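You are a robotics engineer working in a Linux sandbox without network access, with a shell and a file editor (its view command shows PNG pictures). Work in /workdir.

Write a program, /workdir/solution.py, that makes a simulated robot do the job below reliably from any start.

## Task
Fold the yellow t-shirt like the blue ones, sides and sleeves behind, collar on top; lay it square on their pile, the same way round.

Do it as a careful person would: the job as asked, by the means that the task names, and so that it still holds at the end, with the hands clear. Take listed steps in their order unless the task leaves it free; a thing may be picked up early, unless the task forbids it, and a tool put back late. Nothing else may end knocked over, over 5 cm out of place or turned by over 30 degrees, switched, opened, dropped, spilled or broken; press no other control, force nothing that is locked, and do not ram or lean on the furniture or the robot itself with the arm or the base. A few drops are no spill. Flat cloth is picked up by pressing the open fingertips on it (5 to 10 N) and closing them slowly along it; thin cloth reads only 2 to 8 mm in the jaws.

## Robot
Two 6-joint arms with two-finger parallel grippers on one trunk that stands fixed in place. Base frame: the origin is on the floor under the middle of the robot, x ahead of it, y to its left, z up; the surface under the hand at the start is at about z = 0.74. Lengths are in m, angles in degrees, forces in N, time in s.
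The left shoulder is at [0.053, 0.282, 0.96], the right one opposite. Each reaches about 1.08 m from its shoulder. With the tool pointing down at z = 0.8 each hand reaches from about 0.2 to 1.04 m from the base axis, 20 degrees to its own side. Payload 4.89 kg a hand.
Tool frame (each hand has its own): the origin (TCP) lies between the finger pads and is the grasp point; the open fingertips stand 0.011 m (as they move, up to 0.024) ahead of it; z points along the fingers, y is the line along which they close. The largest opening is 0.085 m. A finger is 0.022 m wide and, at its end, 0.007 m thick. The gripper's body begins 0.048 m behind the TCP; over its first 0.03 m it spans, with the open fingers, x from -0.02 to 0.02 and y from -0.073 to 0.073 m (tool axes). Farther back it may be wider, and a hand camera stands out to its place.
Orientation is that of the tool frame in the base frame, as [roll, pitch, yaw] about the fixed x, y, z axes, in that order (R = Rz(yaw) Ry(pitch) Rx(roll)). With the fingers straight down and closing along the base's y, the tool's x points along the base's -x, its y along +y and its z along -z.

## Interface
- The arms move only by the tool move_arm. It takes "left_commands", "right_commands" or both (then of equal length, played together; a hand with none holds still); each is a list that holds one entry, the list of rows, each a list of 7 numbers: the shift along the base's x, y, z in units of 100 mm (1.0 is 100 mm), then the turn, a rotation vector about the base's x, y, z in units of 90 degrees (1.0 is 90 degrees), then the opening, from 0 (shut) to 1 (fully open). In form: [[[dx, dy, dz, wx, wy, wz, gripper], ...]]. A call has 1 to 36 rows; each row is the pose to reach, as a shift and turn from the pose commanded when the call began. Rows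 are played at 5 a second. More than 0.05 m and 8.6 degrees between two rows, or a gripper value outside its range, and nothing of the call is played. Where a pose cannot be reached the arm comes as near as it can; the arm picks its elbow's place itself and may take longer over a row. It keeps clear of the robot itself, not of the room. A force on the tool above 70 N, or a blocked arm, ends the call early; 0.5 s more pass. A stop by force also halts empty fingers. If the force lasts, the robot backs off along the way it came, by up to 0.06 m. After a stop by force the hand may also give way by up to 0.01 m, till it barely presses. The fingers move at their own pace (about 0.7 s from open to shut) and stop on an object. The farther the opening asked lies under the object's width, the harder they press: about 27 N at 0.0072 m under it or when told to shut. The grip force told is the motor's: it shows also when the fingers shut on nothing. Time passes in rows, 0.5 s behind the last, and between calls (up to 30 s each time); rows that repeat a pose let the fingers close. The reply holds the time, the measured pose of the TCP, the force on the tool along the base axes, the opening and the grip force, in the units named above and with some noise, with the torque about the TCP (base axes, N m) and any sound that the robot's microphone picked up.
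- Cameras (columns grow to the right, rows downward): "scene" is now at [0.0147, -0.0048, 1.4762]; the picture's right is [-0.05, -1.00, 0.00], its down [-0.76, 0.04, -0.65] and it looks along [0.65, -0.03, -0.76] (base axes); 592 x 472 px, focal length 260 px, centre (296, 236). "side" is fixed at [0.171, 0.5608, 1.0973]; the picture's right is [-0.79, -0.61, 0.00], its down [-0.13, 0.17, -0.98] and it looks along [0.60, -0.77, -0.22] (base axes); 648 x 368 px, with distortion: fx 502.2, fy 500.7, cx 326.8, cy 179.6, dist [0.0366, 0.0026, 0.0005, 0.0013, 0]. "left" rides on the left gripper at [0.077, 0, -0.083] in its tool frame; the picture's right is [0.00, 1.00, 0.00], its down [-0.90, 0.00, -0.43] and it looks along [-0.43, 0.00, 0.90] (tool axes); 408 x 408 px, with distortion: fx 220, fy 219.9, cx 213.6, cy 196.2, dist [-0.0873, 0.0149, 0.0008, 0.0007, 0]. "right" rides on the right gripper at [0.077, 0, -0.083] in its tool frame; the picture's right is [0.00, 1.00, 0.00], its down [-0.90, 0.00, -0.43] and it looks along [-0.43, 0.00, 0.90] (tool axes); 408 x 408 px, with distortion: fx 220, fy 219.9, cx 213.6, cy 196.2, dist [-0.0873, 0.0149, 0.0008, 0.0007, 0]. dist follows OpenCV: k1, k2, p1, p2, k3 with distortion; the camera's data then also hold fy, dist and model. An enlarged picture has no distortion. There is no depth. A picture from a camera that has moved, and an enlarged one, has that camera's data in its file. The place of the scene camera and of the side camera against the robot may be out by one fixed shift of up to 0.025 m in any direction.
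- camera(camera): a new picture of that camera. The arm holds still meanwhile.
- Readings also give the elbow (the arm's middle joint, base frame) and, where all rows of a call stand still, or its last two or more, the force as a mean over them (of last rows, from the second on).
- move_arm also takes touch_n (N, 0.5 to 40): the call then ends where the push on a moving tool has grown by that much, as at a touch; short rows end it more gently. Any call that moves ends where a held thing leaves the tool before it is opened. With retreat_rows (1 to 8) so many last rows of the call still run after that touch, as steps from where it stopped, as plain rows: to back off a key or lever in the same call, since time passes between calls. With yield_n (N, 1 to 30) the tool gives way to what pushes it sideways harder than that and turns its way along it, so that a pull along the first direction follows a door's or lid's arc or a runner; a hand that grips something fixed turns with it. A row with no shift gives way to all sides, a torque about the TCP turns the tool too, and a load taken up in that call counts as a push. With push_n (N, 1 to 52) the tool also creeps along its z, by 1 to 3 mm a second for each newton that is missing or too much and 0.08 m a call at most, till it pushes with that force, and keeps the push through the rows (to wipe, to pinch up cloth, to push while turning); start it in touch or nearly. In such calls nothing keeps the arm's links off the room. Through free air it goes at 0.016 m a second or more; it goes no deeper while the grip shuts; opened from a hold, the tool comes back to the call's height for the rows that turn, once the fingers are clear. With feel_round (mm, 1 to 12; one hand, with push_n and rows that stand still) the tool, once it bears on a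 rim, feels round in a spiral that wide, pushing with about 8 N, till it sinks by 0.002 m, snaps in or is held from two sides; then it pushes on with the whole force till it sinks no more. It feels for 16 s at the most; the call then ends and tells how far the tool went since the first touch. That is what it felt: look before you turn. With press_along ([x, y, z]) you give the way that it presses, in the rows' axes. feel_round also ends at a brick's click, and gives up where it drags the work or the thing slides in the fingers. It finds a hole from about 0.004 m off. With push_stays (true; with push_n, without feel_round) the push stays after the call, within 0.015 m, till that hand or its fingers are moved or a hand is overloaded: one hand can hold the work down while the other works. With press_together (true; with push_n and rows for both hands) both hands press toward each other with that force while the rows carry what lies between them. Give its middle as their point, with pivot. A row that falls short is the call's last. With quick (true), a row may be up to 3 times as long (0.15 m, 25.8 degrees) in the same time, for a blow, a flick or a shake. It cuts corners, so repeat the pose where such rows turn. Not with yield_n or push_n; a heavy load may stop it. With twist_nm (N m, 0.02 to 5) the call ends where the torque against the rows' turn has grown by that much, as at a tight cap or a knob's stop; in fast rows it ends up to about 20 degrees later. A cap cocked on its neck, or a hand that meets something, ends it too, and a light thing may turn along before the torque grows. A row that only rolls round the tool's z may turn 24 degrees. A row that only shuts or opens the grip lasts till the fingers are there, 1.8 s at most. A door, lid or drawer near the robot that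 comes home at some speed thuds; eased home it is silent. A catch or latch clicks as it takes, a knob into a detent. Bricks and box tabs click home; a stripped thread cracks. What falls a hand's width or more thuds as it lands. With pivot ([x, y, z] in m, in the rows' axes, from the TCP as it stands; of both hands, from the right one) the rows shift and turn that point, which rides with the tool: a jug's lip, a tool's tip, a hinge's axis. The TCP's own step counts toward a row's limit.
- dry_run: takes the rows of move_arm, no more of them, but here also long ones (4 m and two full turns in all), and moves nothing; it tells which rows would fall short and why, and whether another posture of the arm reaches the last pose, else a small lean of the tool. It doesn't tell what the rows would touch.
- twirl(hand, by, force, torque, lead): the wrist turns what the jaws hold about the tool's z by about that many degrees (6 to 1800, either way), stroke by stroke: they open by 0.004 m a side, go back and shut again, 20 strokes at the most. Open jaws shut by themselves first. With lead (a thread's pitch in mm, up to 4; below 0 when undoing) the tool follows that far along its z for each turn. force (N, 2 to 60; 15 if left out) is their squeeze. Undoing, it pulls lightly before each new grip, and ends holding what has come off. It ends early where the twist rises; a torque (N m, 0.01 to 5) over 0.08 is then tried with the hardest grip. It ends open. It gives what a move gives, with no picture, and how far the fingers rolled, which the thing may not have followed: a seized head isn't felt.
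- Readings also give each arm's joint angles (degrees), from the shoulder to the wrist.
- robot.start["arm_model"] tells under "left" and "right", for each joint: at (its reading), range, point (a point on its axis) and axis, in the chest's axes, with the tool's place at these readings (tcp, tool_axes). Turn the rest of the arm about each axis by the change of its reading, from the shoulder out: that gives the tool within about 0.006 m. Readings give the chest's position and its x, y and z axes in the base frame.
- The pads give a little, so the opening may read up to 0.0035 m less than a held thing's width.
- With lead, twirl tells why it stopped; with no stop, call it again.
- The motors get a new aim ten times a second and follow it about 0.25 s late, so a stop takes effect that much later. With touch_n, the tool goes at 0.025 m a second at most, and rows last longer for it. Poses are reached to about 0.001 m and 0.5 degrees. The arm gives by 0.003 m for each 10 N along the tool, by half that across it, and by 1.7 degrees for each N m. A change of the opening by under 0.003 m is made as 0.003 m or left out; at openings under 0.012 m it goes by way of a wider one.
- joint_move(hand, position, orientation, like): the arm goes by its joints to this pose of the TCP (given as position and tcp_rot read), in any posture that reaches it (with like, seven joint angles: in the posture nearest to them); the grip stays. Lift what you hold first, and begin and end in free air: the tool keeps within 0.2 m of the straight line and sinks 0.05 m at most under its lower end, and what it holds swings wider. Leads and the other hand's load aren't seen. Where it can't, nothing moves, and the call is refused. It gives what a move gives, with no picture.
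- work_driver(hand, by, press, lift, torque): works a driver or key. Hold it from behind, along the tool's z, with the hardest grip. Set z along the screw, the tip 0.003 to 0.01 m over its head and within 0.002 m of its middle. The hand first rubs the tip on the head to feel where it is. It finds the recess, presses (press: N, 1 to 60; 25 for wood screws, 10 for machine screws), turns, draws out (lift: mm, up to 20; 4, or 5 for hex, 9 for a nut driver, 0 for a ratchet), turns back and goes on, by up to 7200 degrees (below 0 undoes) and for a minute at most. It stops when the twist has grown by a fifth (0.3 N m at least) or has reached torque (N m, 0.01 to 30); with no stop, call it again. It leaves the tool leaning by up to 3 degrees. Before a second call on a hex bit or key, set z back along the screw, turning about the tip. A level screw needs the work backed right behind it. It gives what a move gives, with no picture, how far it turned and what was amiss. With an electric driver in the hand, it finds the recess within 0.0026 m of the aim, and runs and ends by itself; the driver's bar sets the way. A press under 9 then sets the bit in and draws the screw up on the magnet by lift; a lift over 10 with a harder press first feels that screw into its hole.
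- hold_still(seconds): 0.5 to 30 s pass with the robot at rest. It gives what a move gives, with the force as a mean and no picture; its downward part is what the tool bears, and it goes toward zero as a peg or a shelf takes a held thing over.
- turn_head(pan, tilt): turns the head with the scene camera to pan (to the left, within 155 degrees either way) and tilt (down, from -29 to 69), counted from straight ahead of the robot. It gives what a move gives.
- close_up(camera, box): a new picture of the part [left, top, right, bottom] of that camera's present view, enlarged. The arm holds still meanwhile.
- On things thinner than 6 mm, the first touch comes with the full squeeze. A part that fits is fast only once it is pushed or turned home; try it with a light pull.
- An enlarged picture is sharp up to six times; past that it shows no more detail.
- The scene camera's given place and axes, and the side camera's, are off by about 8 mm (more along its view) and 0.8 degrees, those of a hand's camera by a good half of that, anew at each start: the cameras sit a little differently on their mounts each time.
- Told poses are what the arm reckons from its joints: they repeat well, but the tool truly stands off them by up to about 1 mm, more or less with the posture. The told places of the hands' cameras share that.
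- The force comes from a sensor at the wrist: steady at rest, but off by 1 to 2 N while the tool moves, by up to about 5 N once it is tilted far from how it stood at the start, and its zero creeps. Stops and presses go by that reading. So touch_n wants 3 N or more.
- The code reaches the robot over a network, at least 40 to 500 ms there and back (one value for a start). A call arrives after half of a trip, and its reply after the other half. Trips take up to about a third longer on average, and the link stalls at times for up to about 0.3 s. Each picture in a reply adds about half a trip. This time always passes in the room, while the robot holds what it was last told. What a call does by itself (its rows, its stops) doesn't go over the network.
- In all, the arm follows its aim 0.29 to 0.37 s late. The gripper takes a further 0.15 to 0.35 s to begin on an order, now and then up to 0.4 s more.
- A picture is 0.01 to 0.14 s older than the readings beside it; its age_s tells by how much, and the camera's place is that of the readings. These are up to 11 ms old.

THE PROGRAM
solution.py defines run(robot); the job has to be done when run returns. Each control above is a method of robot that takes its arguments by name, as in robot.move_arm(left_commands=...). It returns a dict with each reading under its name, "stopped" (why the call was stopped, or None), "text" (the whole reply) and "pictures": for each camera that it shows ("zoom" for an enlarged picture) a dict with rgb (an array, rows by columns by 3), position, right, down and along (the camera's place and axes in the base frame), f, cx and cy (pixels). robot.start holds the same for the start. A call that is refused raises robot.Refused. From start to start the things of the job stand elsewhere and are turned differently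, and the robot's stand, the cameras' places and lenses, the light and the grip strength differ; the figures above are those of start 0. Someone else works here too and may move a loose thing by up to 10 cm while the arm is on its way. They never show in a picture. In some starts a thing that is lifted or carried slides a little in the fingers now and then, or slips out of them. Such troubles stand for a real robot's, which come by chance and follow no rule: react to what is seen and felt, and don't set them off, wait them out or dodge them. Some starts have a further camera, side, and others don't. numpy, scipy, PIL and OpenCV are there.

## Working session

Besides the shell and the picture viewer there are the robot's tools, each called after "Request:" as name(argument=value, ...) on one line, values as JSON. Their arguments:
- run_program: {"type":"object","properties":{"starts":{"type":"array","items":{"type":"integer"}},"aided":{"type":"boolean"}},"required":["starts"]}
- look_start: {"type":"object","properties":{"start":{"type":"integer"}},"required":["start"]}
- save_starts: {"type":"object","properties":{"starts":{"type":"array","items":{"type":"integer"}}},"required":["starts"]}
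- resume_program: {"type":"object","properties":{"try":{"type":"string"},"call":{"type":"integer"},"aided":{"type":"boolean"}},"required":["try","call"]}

Start 0 reads:
time_s: 0.0
left_position: [0.5663, 0.2617, 1.0248]
left_tcp_rot: [-180.0, 0.0, 180.0]
left_ft_force: [0.0, 0.0, 0.0]
left_moment: [0.0, 0.0, 0.0]
left_grip_width: 0.0851
left_grip_force: 0.0
left_joint angles: [2.7, 5.2, 0.0, 102.1, 107.3, 90.0, 2.7]
left_elbow: [0.098, 0.4109, 1.3831]
right_position: [0.5484, -0.2631, 1.0147]
right_tcp_rot: [180.0, 0.0, -180.0]
right_ft_force: [0.0, 0.0, 0.0]
right_moment: [0.0, 0.0, 0.0]
right_grip_width: 0.0851
right_grip_force: 0.1
right_joint angles: [2.7, 3.3, 0.0, 105.7, 109.0, 90.0, 2.7]
right_elbow: [0.084, -0.4121, 1.384]
chest position: [-0.0, 0.0001, 0.9599]
chest axes: [[1.0, 0.0, 0.0], [0.0, 1.0, 0.0], [0.0, 0.0, 1.0]]
head pan, tilt: [-2.7, 49.3]
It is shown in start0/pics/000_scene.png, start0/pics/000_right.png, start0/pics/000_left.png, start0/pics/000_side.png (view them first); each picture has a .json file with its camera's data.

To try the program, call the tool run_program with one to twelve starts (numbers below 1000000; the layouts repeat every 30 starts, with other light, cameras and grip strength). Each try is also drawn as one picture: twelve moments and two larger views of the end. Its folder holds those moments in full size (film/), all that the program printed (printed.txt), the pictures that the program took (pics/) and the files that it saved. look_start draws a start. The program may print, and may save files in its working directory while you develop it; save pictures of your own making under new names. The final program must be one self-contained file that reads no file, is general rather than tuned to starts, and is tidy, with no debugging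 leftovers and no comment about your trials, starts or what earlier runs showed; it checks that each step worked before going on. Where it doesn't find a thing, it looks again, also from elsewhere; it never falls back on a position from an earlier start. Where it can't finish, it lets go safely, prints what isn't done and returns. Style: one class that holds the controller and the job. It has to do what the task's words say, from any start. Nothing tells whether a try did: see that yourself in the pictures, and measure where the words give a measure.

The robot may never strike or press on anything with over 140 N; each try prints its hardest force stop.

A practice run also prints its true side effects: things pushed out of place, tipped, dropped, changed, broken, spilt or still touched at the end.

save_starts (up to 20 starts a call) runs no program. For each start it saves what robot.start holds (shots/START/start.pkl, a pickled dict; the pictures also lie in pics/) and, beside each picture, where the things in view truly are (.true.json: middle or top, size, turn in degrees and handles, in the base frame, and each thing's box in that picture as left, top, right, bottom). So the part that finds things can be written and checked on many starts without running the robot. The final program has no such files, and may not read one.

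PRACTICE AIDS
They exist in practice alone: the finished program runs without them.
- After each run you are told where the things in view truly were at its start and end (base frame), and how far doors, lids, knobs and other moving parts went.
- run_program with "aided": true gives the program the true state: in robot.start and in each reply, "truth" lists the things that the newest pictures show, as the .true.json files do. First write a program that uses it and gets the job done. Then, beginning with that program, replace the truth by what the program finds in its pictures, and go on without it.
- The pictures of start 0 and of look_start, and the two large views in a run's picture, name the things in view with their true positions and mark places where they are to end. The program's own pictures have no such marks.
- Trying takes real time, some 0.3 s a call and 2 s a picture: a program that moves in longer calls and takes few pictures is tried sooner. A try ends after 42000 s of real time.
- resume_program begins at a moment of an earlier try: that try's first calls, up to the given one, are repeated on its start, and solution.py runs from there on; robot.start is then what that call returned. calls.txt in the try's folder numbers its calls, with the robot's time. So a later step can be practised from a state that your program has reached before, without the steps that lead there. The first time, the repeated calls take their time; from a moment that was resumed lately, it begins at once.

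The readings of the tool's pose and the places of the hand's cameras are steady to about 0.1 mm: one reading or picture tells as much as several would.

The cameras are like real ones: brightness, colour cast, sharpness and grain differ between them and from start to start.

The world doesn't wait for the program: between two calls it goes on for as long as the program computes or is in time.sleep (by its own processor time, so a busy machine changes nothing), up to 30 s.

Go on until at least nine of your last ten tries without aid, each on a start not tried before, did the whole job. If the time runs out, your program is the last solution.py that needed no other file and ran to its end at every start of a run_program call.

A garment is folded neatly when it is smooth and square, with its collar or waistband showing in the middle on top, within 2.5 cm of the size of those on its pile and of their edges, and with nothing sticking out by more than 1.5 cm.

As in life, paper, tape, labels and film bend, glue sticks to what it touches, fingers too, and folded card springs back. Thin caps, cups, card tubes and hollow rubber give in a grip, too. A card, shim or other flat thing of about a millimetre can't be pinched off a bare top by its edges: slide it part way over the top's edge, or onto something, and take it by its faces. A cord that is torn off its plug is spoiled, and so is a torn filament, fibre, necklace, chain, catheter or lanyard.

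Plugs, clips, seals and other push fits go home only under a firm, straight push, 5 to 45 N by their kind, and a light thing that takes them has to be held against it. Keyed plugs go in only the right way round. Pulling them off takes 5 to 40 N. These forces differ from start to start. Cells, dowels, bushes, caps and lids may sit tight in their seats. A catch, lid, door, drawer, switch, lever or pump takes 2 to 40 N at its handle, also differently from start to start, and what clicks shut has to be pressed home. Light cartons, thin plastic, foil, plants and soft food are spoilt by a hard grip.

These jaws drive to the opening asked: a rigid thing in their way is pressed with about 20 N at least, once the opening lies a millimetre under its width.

```bash
cd /workdir; ls -laR . | head -60; cat start0/pics/*.json; nproc; free -g; python3 -V; pip list 2>/dev/null
```

```text
.:
total 16
drwxr-xr-x  4 agent agent 4096 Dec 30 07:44 .
drwxr-xr-x 22 root  root  4096 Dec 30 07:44 ..
drwxr-xr-x  2 agent agent 4096 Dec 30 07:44 pics
drwxr-xr-x  3 agent agent 4096 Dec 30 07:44 start0

./pics:
total 8
drwxr-xr-x 2 agent agent 4096 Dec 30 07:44 .
drwxr-xr-x 4 agent agent 4096 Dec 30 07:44 ..

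./start0:
total 12
drwxr-xr-x 3 agent agent 4096 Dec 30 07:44 .
drwxr-xr-x 4 agent agent 4096 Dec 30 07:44 ..
drwxr-xr-x 2 agent agent 4096 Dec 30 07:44 pics

./start0/pics:
total 1112
drwxr-xr-x 2 agent agent   4096 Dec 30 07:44 .
drwxr-xr-x 3 agent agent   4096 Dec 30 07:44 ..
-rw-r--r-- 1 agent agent    273 Jan  1  1970 000_left.json
-rw-r--r-- 1 agent agent 225579 Jan  1  1970 000_left.png
-rw-r--r-- 1 agent agent    273 Jan  1  1970 000_right.json
-rw-r--r-- 1 agent agent 245689 Jan  1  1970 000_right.png
-rw-r--r-- 1 agent agent    198 Jan  1  1970 000_scene.json
-rw-r--r-- 1 agent agent 338770 Jan  1  1970 000_scene.png
-rw-r--r-- 1 agent agent    275 Jan  1  1970 000_side.json
-rw-r--r-- 1 agent agent 298510 Jan  1  1970 000_side.png
{"position": [0.4895, 0.2618, 1.1072], "right": [0.0012, 1.0, 0.0014], "down": [0.9026, -0.0016, 0.4304], "along": [0.4304, 0.0008, -0.9026], "f": 220.0, "cx": 213.6, "cy": 196.2, "fy": 219.9, "dist": [-0.0873, 0.0149, 0.0008, 0.0007, 0], "model": "radial", "age_s": 0.016}{"position": [0.4723, -0.2632, 1.0974], "right": [0.001, 1.0, 0.0018], "down": [0.9025, -0.0018, 0.4307], "along": [0.4307, 0.0011, -0.9025], "f": 220.0, "cx": 213.6, "cy": 196.2, "fy": 219.9, "dist": [-0.0873, 0.0149, 0.0008, 0.0007, 0], "model": "radial", "age_s": 0.018}{"position": [0.0147, -0.0048, 1.4762], "right": [-0.047, -0.9989, 0.0], "down": [-0.7572, 0.0357, -0.6522], "along": [0.6515, -0.0307, -0.758], "f": 260.1, "cx": 296.0, "cy": 236.0, "age_s": 0.029}{"position": [0.171, 0.5608, 1.0973], "right": [-0.7925, -0.6099, 0.0], "down": [-0.1323, 0.1719, -0.9762], "along": [0.5954, -0.7736, -0.2169], "f": 502.2, "cx": 326.8, "cy": 179.6, "fy": 500.7, "dist": [0.0366, 0.0026, 0.0005, 0.0013, 0], "model": "radial", "age_s": 0.038}2
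               total        used        free      shared  buff/cache   available
Mem:               3           0           3           0           0           3
Swap:              0           0           0
Python 3.13.15
```

View /workdir/start0/pics/000_scene.png

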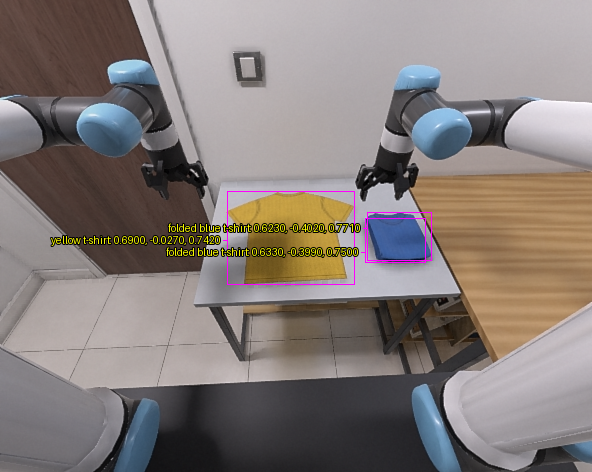

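View /workdir/start0/pics/000_right.png

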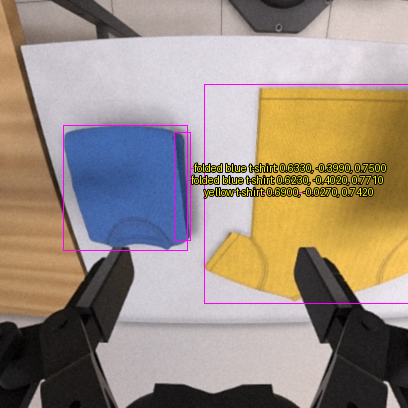

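View /workdir/start0/pics/000_left.png

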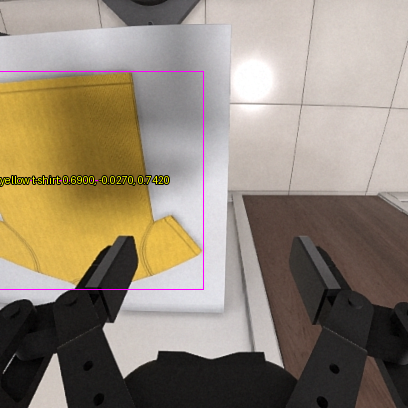

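View /workdir/start0/pics/000_side.png

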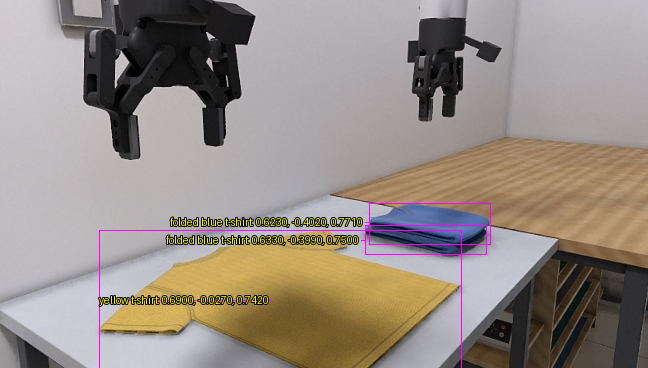

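Request:
save_starts(starts=[0,1,2,3,4,5,6,7,8,9,10,11,12,13,14,15,16,17,18,19])

```text
shots/0: start.pkl, pics/000_scene.true.json, pics/000_right.true.json, pics/000_left.true.json, pics/000_side.true.json
shots/1: start.pkl, pics/000_scene.true.json, pics/000_right.true.json, pics/000_left.true.json, pics/000_side.true.json
shots/2: start.pkl, pics/000_scene.true.json, pics/000_right.true.json, pics/000_left.true.json, pics/000_side.true.json
shots/3: start.pkl, pics/000_scene.true.json, pics/000_right.true.json, pics/000_left.true.json, pics/000_side.true.json
shots/4: start.pkl, pics/000_scene.true.json, pics/000_right.true.json, pics/000_left.true.json, pics/000_side.true.json
shots/5: start.pkl, pics/000_scene.true.json, pics/000_right.true.json, pics/000_left.true.json, pics/000_side.true.json
shots/6: start.pkl, pics/000_scene.true.json, pics/000_right.true.json, pics/000_left.true.json, pics/000_side.true.json
shots/7: start.pkl, pics/000_scene.true.json, pics/000_right.true.json, pics/000_left.true.json, pics/000_side.true.json
shots/8: start.pkl, pics/000_scene.true.json, pics/000_right.true.json, pics/000_left.true.json, pics/000_side.true.json
shots/9: start.pkl, pics/000_scene.true.json, pics/000_right.true.json, pics/000_left.true.json, pics/000_side.true.json
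shots/10: start.pkl, pics/000_scene.true.json, pics/000_right.true.json, pics/000_left.true.json, pics/000_side.true.json
shots/11: start.pkl, pics/000_scene.true.json, pics/000_right.true.json, pics/000_left.true.json, pics/000_side.true.json
shots/12: start.pkl, pics/000_scene.true.json, pics/000_right.true.json, pics/000_left.true.json, pics/000_side.true.json
shots/13: start.pkl, pics/000_scene.true.json, pics/000_right.true.json, pics/000_left.true.json, pics/000_side.true.json
shots/14: start.pkl, pics/000_scene.true.json, pics/000_right.true.json, pics/000_left.true.json, pics/000_side.true.json
shots/15: start.pkl, pics/000_scene.true.json, pics/000_right.true.json, pics/000_left.true.json, pics/000_side.true.json
shots/16: start.pkl, pics/000_scene.true.json, pics/000_right.true.json, pics/000_left.true.json, pics/000_side.true.json
shots/17: start.pkl, pics/000_scene.true.json, pics/000_right.true.json, pics/000_left.true.json, pics/000_side.true.json
shots/18: start.pkl, pics/000_scene.true.json, pics/000_right.true.json, pics/000_left.true.json, pics/000_side.true.json
shots/19: start.pkl, pics/000_scene.true.json, pics/000_right.true.json, pics/000_left.true.json, pics/000_side.true.json
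```

Request:
look_start(start=1)

```text
time_s: 0.0
left_position: [0.5891, 0.1475, 0.9901]
left_tcp_rot: [-180.0, 0.0, 180.0]
left_ft_force: [0.0, 0.0, 0.0]
left_moment: [0.0, 0.0, 0.0]
left_grip_width: 0.0853
left_grip_force: 0.1
left_joint angles: [14.2, 15.4, 0.0, 95.1, 110.6, 90.0, 14.3]
left_elbow: [0.1681, 0.385, 1.3698]
right_position: [0.705, -0.3325, 1.0201]
right_tcp_rot: [-179.9, 0.0, -179.9]
right_ft_force: [0.0, 0.0, 0.0]
right_moment: [0.0, 0.0, 0.0]
right_grip_width: 0.0853
right_grip_force: 0.1
right_joint angles: [-4.2, 21.6, 0.0, 82.2, 103.8, 90.1, -4.2]
right_elbow: [0.2159, -0.4241, 1.355]
chest position: [0.0, 0.0001, 0.9599]
chest axes: [[1.0, 0.0004, 0.0], [-0.0004, 1.0, 0.0], [0.0, 0.0, 1.0]]
head pan, tilt: [-7.3, 51.3]
pictures: runs/002_start1/pics/000_scene.png, runs/002_start1/pics/000_right.png, runs/002_start1/pics/000_left.png, runs/002_start1/pics/000_side.png
```

```bash
cd /workdir; ls; ls shots/0 shots/0/pics runs/*/*; cat shots/0/pics/000_scene.true.json; echo; cat shots/1/pics/000_scene.true.json; python3 -c "
import pickle
d=pickle.load(open('shots/0/start.pkl','rb'))
for k,v in d.items():
    if k=='pictures':
        for c,p in v.items(): print(c,{a:(b.shape if hasattr(b,'shape') and a=='rgb' else b) for a,b in p.items()})
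    else: print(k,repr(v))
"; python3 -c "
import numpy,scipy,PIL,cv2;print(numpy.__version__,scipy.__version__,PIL.__version__,cv2.__version__)
import matplotlib"
```

```text
pics
runs
shots
start0
runs/002_start1/pics:
000_left.json
000_left.png
000_right.json
000_right.png
000_scene.json
000_scene.png
000_side.json
000_side.png

shots/0:
pics
start.pkl

shots/0/pics:
000_left.json
000_left.png
000_left.true.json
000_right.json
000_right.png
000_right.true.json
000_scene.json
000_scene.png
000_scene.true.json
000_side.json
000_side.png
000_side.true.json
{"time_s": 0.0, "things": [{"name": "yellow t-shirt", "centre": [0.69, -0.027, 0.742], "corners": [[0.456, 0.135, 0.742], [0.462, -0.197, 0.742], [0.809, -0.277, 0.743], [0.8, 0.227, 0.743]], "top_z": 0.748, "own_corners": [[0.462, -0.197, 0.742], [0.456, 0.135, 0.742], [0.8, 0.227, 0.743], [0.809, -0.277, 0.743]], "lies_open": 1.0, "neck": [0.893, -0.023, 0.742], "box": [227, 191, 354, 284]}, {"name": "folded blue t-shirt", "centre": [0.623, -0.402, 0.771], "size": [0.189, 0.229, 0.021], "yaw": -90.0, "tilt": 0, "foot_top_z": [0.761, 0.782], "box": [367, 212, 431, 260]}, {"name": "folded blue t-shirt", "centre": [0.633, -0.399, 0.75], "size": [0.189, 0.229, 0.021], "yaw": -93.0, "tilt": 0, "foot_top_z": [0.738, 0.762], "box": [365, 218, 425, 262]}]}
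{"time_s": 0.0, "things": [{"name": "yellow t-shirt", "centre": [0.648, -0.063, 0.742], "corners": [[0.411, -0.221, 0.742], [0.754, -0.319, 0.743], [0.771, 0.185, 0.743], [0.423, 0.111, 0.742]], "top_z": 0.749, "own_corners": [[0.411, -0.221, 0.742], [0.423, 0.111, 0.742], [0.771, 0.185, 0.743], [0.754, -0.319, 0.743]], "lies_open": 1.0, "neck": [0.851, -0.07, 0.742], "box": [225, 185, 348, 278]}, {"name": "folded blue t-shirt", "centre": [0.599, -0.444, 0.771], "size": [0.189, 0.229, 0.021], "yaw": -83.0, "tilt": 0, "foot_top_z": [0.761, 0.782], "box": [359, 196, 424, 242]}, {"name": "folded blue t-shirt", "centre": [0.61, -0.435, 0.75], "size": [0.189, 0.229, 0.021], "yaw": -86.0, "tilt": 0, "foot_top_z": [0.738, 0.762], "box": [357, 206, 419, 245]}]}stopped None
text 'time_s: 0.0\nleft_position: [0.5663, 0.2617, 1.0248]\nleft_tcp_rot: [-180.0, 0.0, 180.0]\nleft_ft_force: [0.0, 0.0, 0.0]\nleft_moment: [0.0, 0.0, 0.0]\nleft_grip_width: 0.0851\nleft_grip_force: 0.0\nleft_joint angles: [2.7, 5.2, 0.0, 102.1, 107.3, 90.0, 2.7]\nleft_elbow: [0.098, 0.4109, 1.3831]\nright_position: [0.5484, -0.2631, 1.0147]\nright_tcp_rot: [180.0, 0.0, -180.0]\nright_ft_force: [0.0, 0.0, 0.0]\nright_moment: [0.0, 0.0, 0.0]\nright_grip_width: 0.0851\nright_grip_force: 0.1\nright_joint angles: [2.7, 3.3, 0.0, 105.7, 109.0, 90.0, 2.7]\nright_elbow: [0.084, -0.4121, 1.384]\nchest position: [-0.0, 0.0001, 0.9599]\nchest axes: [[1.0, 0.0, 0.0], [0.0, 1.0, 0.0], [0.0, 0.0, 1.0]]\nhead pan, tilt: [-2.7, 49.3]'
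time_s 0.0
left_position [0.5663, 0.2617, 1.0248]
left_tcp_rot [-180.0, 0.0, 180.0]
left_ft_force [0.0, 0.0, 0.0]
left_moment [0.0, 0.0, 0.0]
left_grip_width 0.0851
left_grip_force 0.0
left_joint angles [2.7, 5.2, 0.0, 102.1, 107.3, 90.0, 2.7]
left_elbow [0.098, 0.4109, 1.3831]
right_position [0.5484, -0.2631, 1.0147]
right_tcp_rot [180.0, 0.0, -180.0]
right_ft_force [0.0, 0.0, 0.0]
right_moment [0.0, 0.0, 0.0]
right_grip_width 0.0851
right_grip_force 0.1
right_joint angles [2.7, 3.3, 0.0, 105.7, 109.0, 90.0, 2.7]
right_elbow [0.084, -0.4121, 1.384]
chest position [-0.0, 0.0001, 0.9599]
chest axes [[1.0, 0.0, 0.0], [0.0, 1.0, 0.0], [0.0, 0.0, 1.0]]
head pan, tilt [-2.7, 49.3]
scene {'position': array([ 0.0147, -0.0048,  1.4762]), 'right': array([-0.047 , -0.9989,  0.    ]), 'down': array([-0.7572,  0.0357, -0.6522]), 'along': array([ 0.6515, -0.0307, -0.758 ]), 'f': 260.1, 'cx': 296.0, 'cy': 236.0, 'age_s': 0.029, 'rgb': (472, 592, 3)}
right {'position': array([ 0.4723, -0.2632,  1.0974]), 'right': array([0.001 , 1.    , 0.0018]), 'down': array([ 0.9025, -0.0018,  0.4307]), 'along': array([ 0.4307,  0.0011, -0.9025]), 'f': 220.0, 'cx': 213.6, 'cy': 196.2, 'fy': 219.9, 'dist': array([-0.0873,  0.0149,  0.0008,  0.0007,  0.    ]), 'model': 'radial', 'age_s': 0.018, 'rgb': (408, 408, 3)}
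left {'position': array([0.4895, 0.2618, 1.1072]), 'right': array([0.0012, 1.    , 0.0014]), 'down': array([ 0.9026, -0.0016,  0.4304]), 'along': array([ 4.304e-01,  8.000e-04, -9.026e-01]), 'f': 220.0, 'cx': 213.6, 'cy': 196.2, 'fy': 219.9, 'dist': array([-0.0873,  0.0149,  0.0008,  0.0007,  0.    ]), 'model': 'radial', 'age_s': 0.016, 'rgb': (408, 408, 3)}
side {'position': array([0.171 , 0.5608, 1.0973]), 'right': array([-0.7925, -0.6099,  0.    ]), 'down': array([-0.1323,  0.1719, -0.9762]), 'along': array([ 0.5954, -0.7736, -0.2169]), 'f': 502.2, 'cx': 326.8, 'cy': 179.6, 'fy': 500.7, 'dist': array([0.0366, 0.0026, 0.0005, 0.0013, 0.    ]), 'model': 'radial', 'age_s': 0.038, 'rgb': (368, 648, 3)}
arm_model {'left': {'at': [2.72, 5.2, 0.0, 102.08, 107.31, 89.99, 2.72], 'range': [[-170.0, 170.0], [-95.0, 112.0], [0.0, 0.0], [2.0, 164.0], [-66.0, 273.0], [-170.0, 170.0], [-175.0, 175.0]], 'point': [[0.06, 0.42, 0.0], [0.0535, 0.2822, 0.0], [0.0535, 0.2822, 0.0], [0.0982, 0.4112, 0.4233], [0.472, 0.3934, 0.3068], [0.466, 0.2666, 0.3068], [0.566, 0.2618, 0.2069]], 'axis': [[0.0, 0.0, -1.0], [0.0474, 0.9989, 0.0], [0.0, 0.0, 0.0], [0.0474, 0.9989, 0.0], [-0.0474, -0.9989, 0.0], [0.9989, -0.0474, 0.0006], [-0.0005, 0.0002, 1.0]], 'slides': [False, False, False, False, False, False, False], 'tcp': [0.566, 0.2618, 0.0648], 'tool_axes': [[-1.0, 0.0, -0.0005], [0.0, 1.0, -0.0002], [0.0005, -0.0002, -1.0]]}, 'right': {'at': [2.67, 3.29, 0.0, 105.71, 109.03, 90.01, 2.68], 'range': [[-170.0, 170.0], [-95.0, 112.0], [0.0, 0.0], [2.0, 164.0], [-66.0, 273.0], [-170.0, 170.0], [-175.0, 175.0]], 'point': [[0.06, -0.42, 0.0], [0.0536, -0.2822, 0.0], [0.0536, -0.2822, 0.0], [0.084, -0.4119, 0.4243], [0.4543, -0.3946, 0.2967], [0.4483, -0.2677, 0.2967], [0.5483, -0.2631, 0.1968]], 'axis':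 [[0.0, 0.0, 1.0], [-0.0466, 0.9989, 0.0], [0.0, 0.0, 0.0], [-0.0466, 0.9989, 0.0], [0.0466, -0.9989, 0.0], [-0.9989, -0.0466, -0.0007], [0.0007, -0.0001, -1.0]], 'slides': [False, False, False, False, False, False, False], 'tcp': [0.5484, -0.2631, 0.0548], 'tool_axes': [[-1.0, 0.0001, -0.0007], [0.0001, 1.0, -0.0001], [0.0007, -0.0001, -1.0]]}}
2.3.5 1.16.1 12.3.0 4.12.0Traceback (most recent call last):
  File "<string>", line 3, in <module>
    import matplotlib
ModuleNotFoundError: No module named 'matplotlib'
```

Request:
save_starts(starts=[20,21,22,23,24,25,26,27,28,29])

```text
shots/20: start.pkl, pics/000_scene.true.json, pics/000_right.true.json, pics/000_left.true.json, pics/000_side.true.json
shots/21: start.pkl, pics/000_scene.true.json, pics/000_right.true.json, pics/000_left.true.json, pics/000_side.true.json
shots/22: start.pkl, pics/000_scene.true.json, pics/000_right.true.json, pics/000_left.true.json, pics/000_side.true.json
shots/23: start.pkl, pics/000_scene.true.json, pics/000_right.true.json, pics/000_left.true.json, pics/000_side.true.json
shots/24: start.pkl, pics/000_scene.true.json, pics/000_right.true.json, pics/000_left.true.json, pics/000_side.true.json
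shots/25: start.pkl, pics/000_scene.true.json, pics/000_right.true.json, pics/000_left.true.json, pics/000_side.true.json
shots/26: start.pkl, pics/000_scene.true.json, pics/000_right.true.json, pics/000_left.true.json, pics/000_side.true.json
shots/27: start.pkl, pics/000_scene.true.json, pics/000_right.true.json, pics/000_left.true.json, pics/000_side.true.json
shots/28: start.pkl, pics/000_scene.true.json, pics/000_right.true.json, pics/000_left.true.json, pics/000_side.true.json
shots/29: start.pkl, pics/000_scene.true.json, pics/000_right.true.json, pics/000_left.true.json, pics/000_side.true.json
```

```bash
cd /workdir; mkdir -p dev; cat > dev/sum.py <<'E'
import json,pickle,numpy as np,cv2
ims=[]
for s in range(30):
    d=pickle.load(open(f'shots/{s}/start.pkl','rb'))
    t=json.load(open(f'shots/{s}/pics/000_scene.true.json'))['things']
    y=[x for x in t if x['name'].startswith('yellow')][0]
    c=np.array(y['own_corners']);hem=(c[0]+c[1])/2;n=np.array(y['neck'])
    ax=n-hem
    b=[x for x in t if 'blue' in x['name']]
    print(s,list(d['pictures']),'c',y['centre'],'yaw %.1f L %.3f W %.3f span %.3f'%(np.degrees(np.arctan2(ax[1],ax[0])),np.linalg.norm(ax),np.linalg.norm(c[0]-c[1]),np.linalg.norm(c[2]-c[3])),[(x['centre'],x['size'],x['yaw']) for x in b],[x['name'] for x in t if 't-shirt' not in x['name']])
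    im=d['pictures']['scene']['rgb'][:,:,::-1]
    h,w=im.shape[:2]
    im=cv2.resize(im[h//2-110:h//2+100,w//2-170:w//2+170],(340,210)).copy()
    cv2.putText(im,str(s),(5,20),0,0.7,(0,0,255),2)
    ims.append(im)
cv2.imwrite('dev/all.png',np.vstack([np.hstack(ims[i*5:i*5+5]) for i in range(6)]))
E
python3 dev/sum.py
```

```text
0 ['scene', 'right', 'left', 'side'] c [0.69, -0.027, 0.742] yaw 1.1 L 0.434 W 0.332 span 0.504 [([0.623, -0.402, 0.771], [0.189, 0.229, 0.021], -90.0), ([0.633, -0.399, 0.75], [0.189, 0.229, 0.021], -93.0)] []
1 ['scene', 'right', 'left', 'side'] c [0.648, -0.063, 0.742] yaw -2.0 L 0.434 W 0.332 span 0.504 [([0.599, -0.444, 0.771], [0.189, 0.229, 0.021], -83.0), ([0.61, -0.435, 0.75], [0.189, 0.229, 0.021], -86.0)] []
2 ['scene', 'right', 'left', 'side'] c [0.656, -0.053, 0.742] yaw 1.9 L 0.435 W 0.333 span 0.504 [([0.518, -0.435, 0.771], [0.189, 0.229, 0.021], -90.0), ([0.528, -0.432, 0.75], [0.189, 0.229, 0.021], -92.0)] []
3 ['scene', 'right', 'left', 'side'] c [0.696, 0.1, 0.742] yaw 6.5 L 0.435 W 0.333 span 0.504 [([0.591, -0.302, 0.771], [0.189, 0.229, 0.021], -90.0), ([0.601, -0.299, 0.75], [0.189, 0.229, 0.021], -93.0)] []
4 ['scene', 'right', 'left', 'side'] c [0.709, -0.081, 0.742] yaw 0.8 L 0.435 W 0.332 span 0.504 [([0.553, -0.51, 0.771], [0.189, 0.229, 0.021], -90.0), ([0.563, -0.507, 0.75], [0.189, 0.229, 0.021], -92.0)] []
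5 ['scene', 'right', 'left', 'side'] c [0.719, 0.094, 0.742] yaw -3.2 L 0.435 W 0.333 span 0.505 [([0.539, -0.294, 0.771], [0.189, 0.229, 0.021], -84.0), ([0.551, -0.286, 0.75], [0.189, 0.229, 0.021], -87.0)] ['door lever']
6 ['scene', 'right', 'left', 'side'] c [0.717, 0.106, 0.742] yaw 4.9 L 0.435 W 0.333 span 0.505 [([0.612, -0.283, 0.771], [0.189, 0.229, 0.021], -80.0), ([0.623, -0.271, 0.75], [0.189, 0.229, 0.021], -83.0)] []
7 ['scene', 'right', 'left', 'side'] c [0.705, 0.068, 0.742] yaw -0.3 L 0.435 W 0.333 span 0.505 [([0.705, -0.352, 0.771], [0.189, 0.229, 0.021], -94.0), ([0.715, -0.352, 0.75], [0.189, 0.229, 0.021], -96.0)] ['door lever']
8 ['scene', 'right', 'left', 'side'] c [0.655, -0.044, 0.742] yaw 0.9 L 0.435 W 0.333 span 0.504 [([0.579, -0.456, 0.771], [0.189, 0.229, 0.021], -88.0), ([0.589, -0.451, 0.75], [0.189, 0.229, 0.021], -90.0)] ['door lever']
9 ['scene', 'right', 'left', 'side'] c [0.605, -0.05, 0.742] yaw -4.0 L 0.434 W 0.333 span 0.505 [([0.507, -0.428, 0.771], [0.189, 0.229, 0.021], -91.0), ([0.517, -0.426, 0.75], [0.189, 0.229, 0.021], -94.0)] []
10 ['scene', 'right', 'left', 'side'] c [0.637, -0.103, 0.742] yaw 6.5 L 0.435 W 0.333 span 0.504 [([0.547, -0.491, 0.771], [0.189, 0.229, 0.021], -83.0), ([0.558, -0.482, 0.75], [0.189, 0.229, 0.021], -85.0)] []
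11 ['scene', 'right', 'left', 'side'] c [0.67, 0.106, 0.742] yaw 1.8 L 0.434 W 0.333 span 0.504 [([0.595, -0.292, 0.771], [0.189, 0.229, 0.021], -82.0), ([0.606, -0.282, 0.75], [0.189, 0.229, 0.021], -84.0)] ['door lever']
12 ['scene', 'right', 'left', 'side'] c [0.643, -0.012, 0.742] yaw -1.0 L 0.434 W 0.333 span 0.504 [([0.628, -0.397, 0.771], [0.189, 0.229, 0.021], -95.0), ([0.638, -0.399, 0.75], [0.189, 0.229, 0.021], -98.0)] []
13 ['scene', 'right', 'left', 'side'] c [0.712, -0.097, 0.742] yaw 4.5 L 0.434 W 0.333 span 0.505 [([0.585, -0.471, 0.771], [0.189, 0.229, 0.021], -88.0), ([0.595, -0.466, 0.75], [0.189, 0.229, 0.021], -91.0)] []
14 ['scene', 'right', 'left', 'side'] c [0.652, -0.005, 0.742] yaw -1.6 L 0.435 W 0.333 span 0.505 [([0.563, -0.36, 0.771], [0.189, 0.229, 0.021], -89.0), ([0.573, -0.356, 0.75], [0.189, 0.229, 0.021], -91.0)] ['door lever']
15 ['scene', 'right', 'left', 'side'] c [0.649, -0.009, 0.742] yaw 1.4 L 0.435 W 0.333 span 0.505 [([0.611, -0.4, 0.771], [0.189, 0.229, 0.021], -92.0), ([0.621, -0.399, 0.75], [0.189, 0.229, 0.021], -94.0)] []
16 ['scene', 'right', 'left', 'side'] c [0.692, -0.009, 0.742] yaw -0.7 L 0.434 W 0.333 span 0.505 [([0.545, -0.353, 0.771], [0.189, 0.229, 0.021], -94.0), ([0.555, -0.353, 0.75], [0.189, 0.229, 0.021], -97.0)] ['door lever']
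17 ['scene', 'right', 'left', 'side'] c [0.612, -0.054, 0.742] yaw -5.4 L 0.434 W 0.333 span 0.505 [([0.5, -0.422, 0.771], [0.189, 0.229, 0.021], -84.0), ([0.512, -0.413, 0.75], [0.189, 0.229, 0.021], -87.0)] ['door lever']
18 ['scene', 'right', 'left', 'side'] c [0.678, 0.051, 0.742] yaw 0.3 L 0.435 W 0.333 span 0.505 [([0.582, -0.336, 0.771], [0.189, 0.229, 0.021], -88.0), ([0.592, -0.332, 0.75], [0.189, 0.229, 0.021], -91.0)] []
19 ['scene', 'right', 'left', 'side'] c [0.601, -0.068, 0.742] yaw 3.6 L 0.435 W 0.333 span 0.504 [([0.646, -0.466, 0.771], [0.189, 0.229, 0.021], -90.0), ([0.656, -0.463, 0.75], [0.189, 0.229, 0.021], -92.0)] []
20 ['scene', 'right', 'left', 'side'] c [0.68, -0.109, 0.742] yaw -4.4 L 0.434 W 0.333 span 0.506 [([0.541, -0.473, 0.771], [0.189, 0.229, 0.021], -91.0), ([0.551, -0.471, 0.75], [0.189, 0.229, 0.021], -94.0)] []
21 ['scene', 'right', 'left', 'side'] c [0.688, -0.047, 0.742] yaw 0.1 L 0.435 W 0.333 span 0.505 [([0.562, -0.422, 0.771], [0.189, 0.229, 0.021], -77.0), ([0.573, -0.41, 0.75], [0.189, 0.229, 0.021], -80.0)] []
22 ['scene', 'right', 'left', 'side'] c [0.64, -0.037, 0.742] yaw -0.6 L 0.435 W 0.333 span 0.504 [([0.543, -0.438, 0.771], [0.189, 0.229, 0.021], -88.0), ([0.553, -0.433, 0.75], [0.189, 0.229, 0.021], -91.0)] []
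23 ['scene', 'right', 'left', 'side'] c [0.695, -0.105, 0.742] yaw 0.5 L 0.435 W 0.333 span 0.504 [([0.56, -0.492, 0.771], [0.189, 0.229, 0.021], -83.0), ([0.572, -0.482, 0.75], [0.189, 0.229, 0.021], -85.0)] []
24 ['scene', 'right', 'left', 'side'] c [0.662, -0.064, 0.742] yaw -4.4 L 0.434 W 0.333 span 0.505 [([0.543, -0.452, 0.771], [0.189, 0.229, 0.021], -95.0), ([0.553, -0.454, 0.75], [0.189, 0.229, 0.021], -98.0)] []
25 ['scene', 'right', 'left', 'side'] c [0.648, -0.06, 0.742] yaw -5.4 L 0.434 W 0.333 span 0.505 [([0.604, -0.447, 0.771], [0.189, 0.229, 0.021], -91.0), ([0.614, -0.445, 0.75], [0.189, 0.229, 0.021], -94.0)] []
26 ['scene', 'right', 'left', 'side'] c [0.663, 0.005, 0.742] yaw 0.9 L 0.435 W 0.333 span 0.504 [([0.543, -0.388, 0.771], [0.189, 0.229, 0.021], -87.0), ([0.554, -0.382, 0.75], [0.189, 0.229, 0.021], -90.0)] []
27 ['scene', 'right', 'left', 'side'] c [0.693, 0.089, 0.742] yaw 2.2 L 0.435 W 0.333 span 0.504 [([0.674, -0.304, 0.771], [0.189, 0.229, 0.021], -92.0), ([0.684, -0.302, 0.75], [0.189, 0.229, 0.021], -94.0)] []
28 ['scene', 'right', 'left', 'side'] c [0.671, -0.104, 0.742] yaw -7.2 L 0.434 W 0.334 span 0.504 [([0.497, -0.484, 0.771], [0.189, 0.229, 0.021], -96.0), ([0.507, -0.487, 0.75], [0.189, 0.229, 0.021], -99.0)] []
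29 ['scene', 'right', 'left', 'side'] c [0.64, -0.021, 0.742] yaw 2.2 L 0.435 W 0.332 span 0.504 [([0.535, -0.366, 0.771], [0.189, 0.229, 0.021], -90.0), ([0.545, -0.363, 0.75], [0.189, 0.229, 0.021], -93.0)] []
```

View /workdir/dev/all.png

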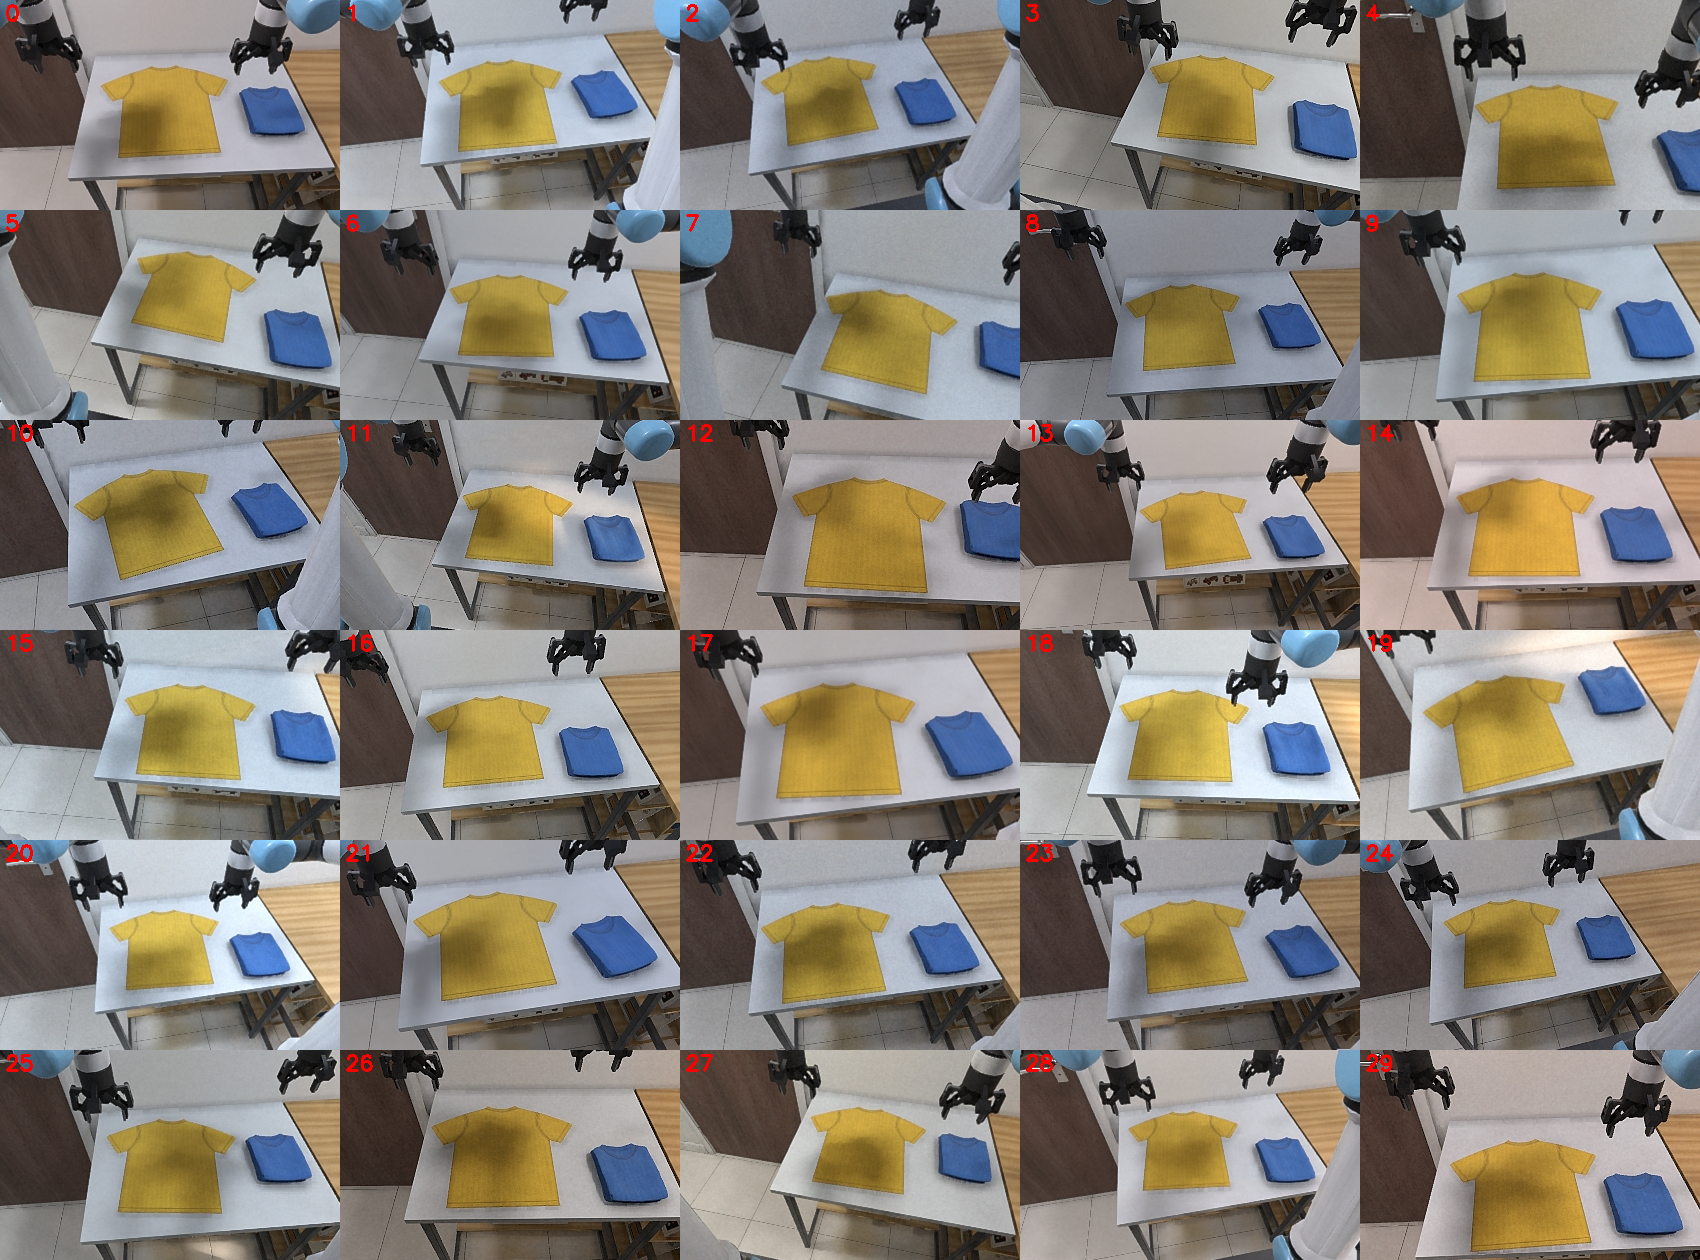

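```bash
cd /workdir; cat > solution.py <<'E'
import numpy as np
def run(robot):
    r=robot.close_up(camera='scene',box=[345,190,445,280]); print(r['text'])
    print({k:v for k,v in r['pictures']['zoom'].items() if k!='rgb'}, r['pictures']['zoom']['rgb'].shape)
    r=robot.close_up(camera='scene',box=[215,170,365,295])
    r=robot.close_up(camera='side',box=[350,180,510,280])
    r=robot.close_up(camera='side',box=[80,220,300,368])
    r=robot.close_up(camera='right',box=[50,110,210,270])
    r=robot.move_arm(right_commands=[[[0.1*i,-0.14*i,-0.1*i,0,0,0,1] for i in range(1,11)]], left_commands=[[[0.2*i,-0.25*i,-0.0*i,0,0,0,1] for i in range(1,11)]])
    print(r['text'], list(r['pictures']))
    print(r.keys())
    r=robot.camera(camera='left')
    r=robot.close_up(camera='left',box=[110,110,310,310])
E
```

```text
(no output)
```

Request:
run_program(starts=[0], aided=true)

```text
start 0: the program ran to its end; ended at 4 s after 8 calls; force stops 0; side effects: none; picture: runs/004_start0/film.png
truly, at the start (base frame, m): yellow t-shirt middle [0.69, -0.027, 0.742], its own corners (two of the hem, then the upper outer ends) [[0.462, -0.197, 0.742], [0.456, 0.135, 0.742], [0.8, 0.227, 0.743], [0.809, -0.277, 0.743]], the middle of its top edge [0.893, -0.023, 0.742], 100% lying open; folded blue t-shirt middle [0.623, -0.402, 0.771], turned -90.0 degrees; folded blue t-shirt middle [0.633, -0.399, 0.75], turned -93.0 degrees
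truly, at the end (base frame, m): yellow t-shirt middle [0.69, -0.027, 0.742], its own corners (two of the hem, then the upper outer ends) [[0.462, -0.197, 0.742], [0.456, 0.135, 0.742], [0.8, 0.227, 0.743], [0.809, -0.277, 0.743]], the middle of its top edge [0.893, -0.023, 0.742], 100% lying open; folded blue t-shirt middle [0.623, -0.402, 0.771], turned -90.0 degrees; folded blue t-shirt middle [0.633, -0.399, 0.75], turned -93.0 degrees
5.24 times; it has an f, cx and cy of its own
{'position': array([ 0.0147, -0.0048,  1.4762]), 'right': array([-0.047 , -0.9989,  0.    ]), 'down': array([-0.7572,  0.0357, -0.6522]), 'along': array([ 0.6515, -0.0307, -0.758 ]), 'f': 1363.9, 'cx': -223.2, 'cy': 241.2, 'age_s': 0.043} (472, 592, 3)
time_s: 4.1
left_position: [0.7654, 0.0118, 1.0247]
left_tcp_rot: [-180.0, 0.0, 180.0]
left_ft_force: [0.2, 0.5, 0.4]
left_moment: [-0.07, 0.03, 0.01]
left_grip_width: 0.0851
left_grip_force: 0.1
left_joint angles: [20.6, 47.3, 0.0, 40.1, 87.4, 90.0, 20.6]
left_elbow: [0.35, 0.3042, 1.2481]
right_position: [0.6486, -0.4022, 0.9151]
right_tcp_rot: [180.0, 0.0, -180.0]
right_ft_force: [-0.3, 0.1, 0.0]
right_moment: [-0.03, -0.04, -0.01]
right_grip_width: 0.0851
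right_grip_force: 0.0
right_joint angles: [-11.4, 19.1, 0.0, 102.4, 121.5, 90.0, -11.4]
right_elbow: [0.197, -0.4412, 1.3619]
left joints allow a turn about the tool's z of: [190.0, -150.0]
right joints allow a turn about the tool's z of: [180.0, -160.0]
chest position: [-0.0, 0.0001, 0.9599]
chest axes: [[1.0, 0.0, 0.0], [0.0, 1.0, 0.0], [0.0, 0.0, 1.0]]
head pan, tilt: [-2.7, 49.3] []
dict_keys(['stopped', 'text', 'time_s', 'left_position', 'left_tcp_rot', 'left_ft_force', 'left_moment', 'left_grip_width', 'left_grip_force', 'left_joint angles', 'left_elbow', 'right_position', 'right_tcp_rot', 'right_ft_force', 'right_moment', 'right_grip_width', 'right_grip_force', 'right_joint angles', 'right_elbow', "left joints allow a turn about the tool's z of", "right joints allow a turn about the tool's z of", 'chest position', 'chest axes', 'head pan, tilt', 'truth', 'pictures'])
```

```bash
cd /workdir; ls -R runs/004_start0; cat runs/004_start0/calls.txt
```

```text
runs/004_start0:
calls.txt
film
film.png
pics
printed.txt
solution.py

runs/004_start0/film:
00_0s.png
01_0s.png
02_0s.png
03_0s.png
04_0s.png
05_0s.png
06_4s.png
07_4s.png
08_4s.png
09_4s.png
10_4s.png
11_4s.png

runs/004_start0/pics:
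000_left.json
000_left.png
000_right.json
000_right.png
000_scene.json
000_scene.png
000_side.json
000_side.png
001_zoom.json
001_zoom.png
002_zoom.json
002_zoom.png
003_zoom.json
003_zoom.png
004_zoom.json
004_zoom.png
005_zoom.json
005_zoom.png
007_left.json
007_left.png
008_zoom.json
008_zoom.png
1 0.1 s close_up
2 0.2 s close_up
3 0.3 s close_up
4 0.4 s close_up
5 0.5 s close_up
6 4.1 s move_arm
7 4.2 s camera
8 4.3 s close_up
```

View /workdir/runs/004_start0/film.png

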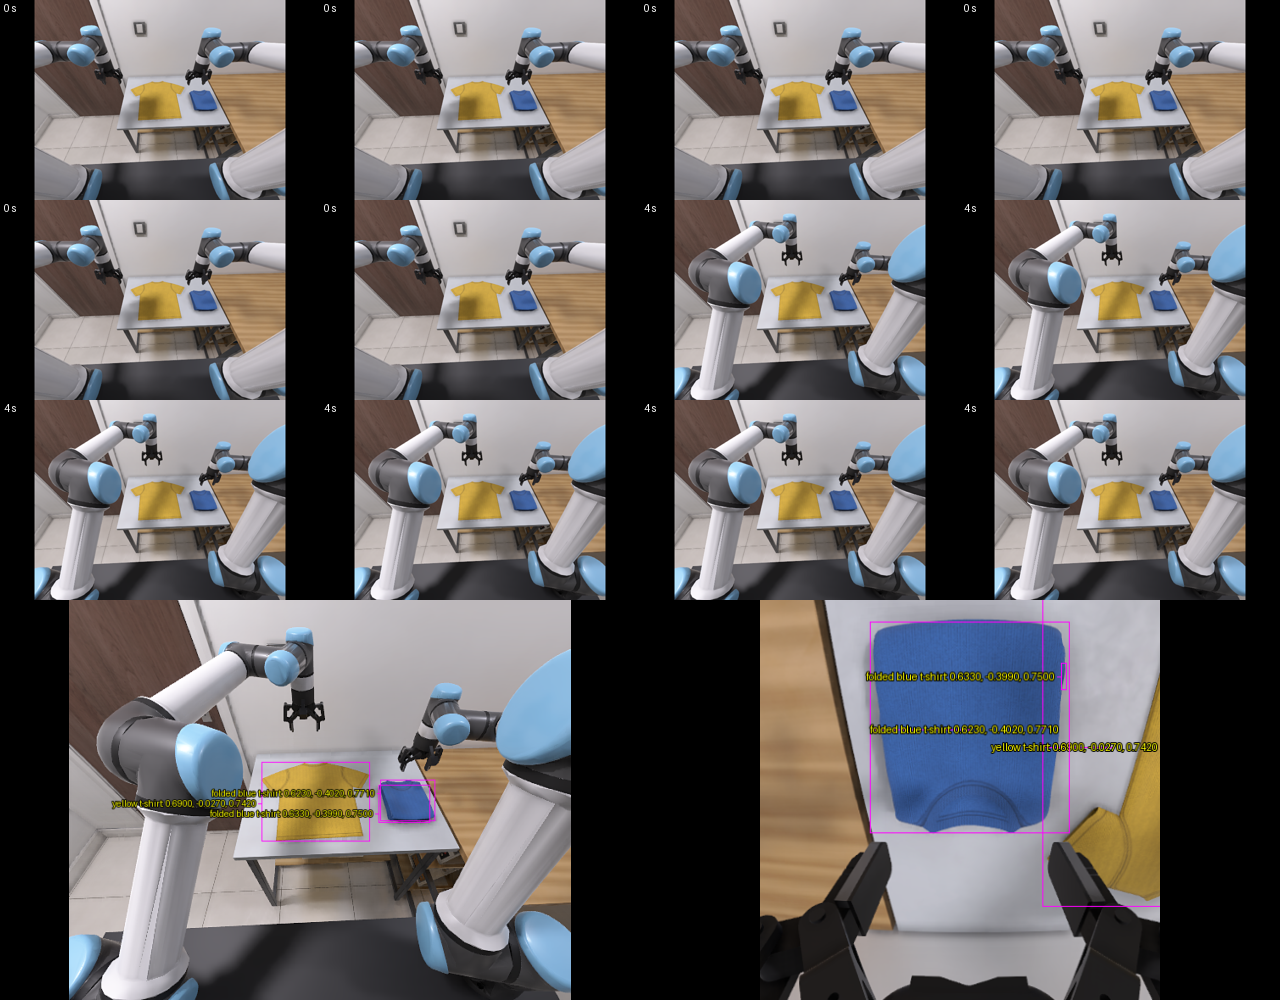

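```bash
cd /workdir; cat > dev/mont.py <<'E'
import sys,cv2,numpy as np
def mont(files,out,cols=3,w=560,h=440):
    ims=[]
    for f in files:
        im=cv2.imread(f) if isinstance(f,str) else f
        s=min(w/im.shape[1],h/im.shape[0])
        im=cv2.resize(im,(int(im.shape[1]*s),int(im.shape[0]*s)),interpolation=cv2.INTER_AREA if s<1 else cv2.INTER_CUBIC)
        c=np.zeros((h,w,3),np.uint8);c[:im.shape[0],:im.shape[1]]=im
        if isinstance(f,str): cv2.putText(c,f.split('/')[-1][:-4],(4,16),0,0.5,(0,0,255),1)
        ims.append(c)
    while len(ims)%cols: ims.append(np.zeros((h,w,3),np.uint8))
    cv2.imwrite(out,np.vstack([np.hstack(ims[i:i+cols]) for i in range(0,len(ims),cols)]))
if __name__=='__main__':
    cols,w,h=map(int,sys.argv[1:4])
    mont(sys.argv[4:],'dev/m.png',cols,w,h)
E
python3 dev/mont.py 3 592 472 runs/004_start0/pics/00{1,2,3,4,5,8}_zoom.png
```

```text
(no output)
```

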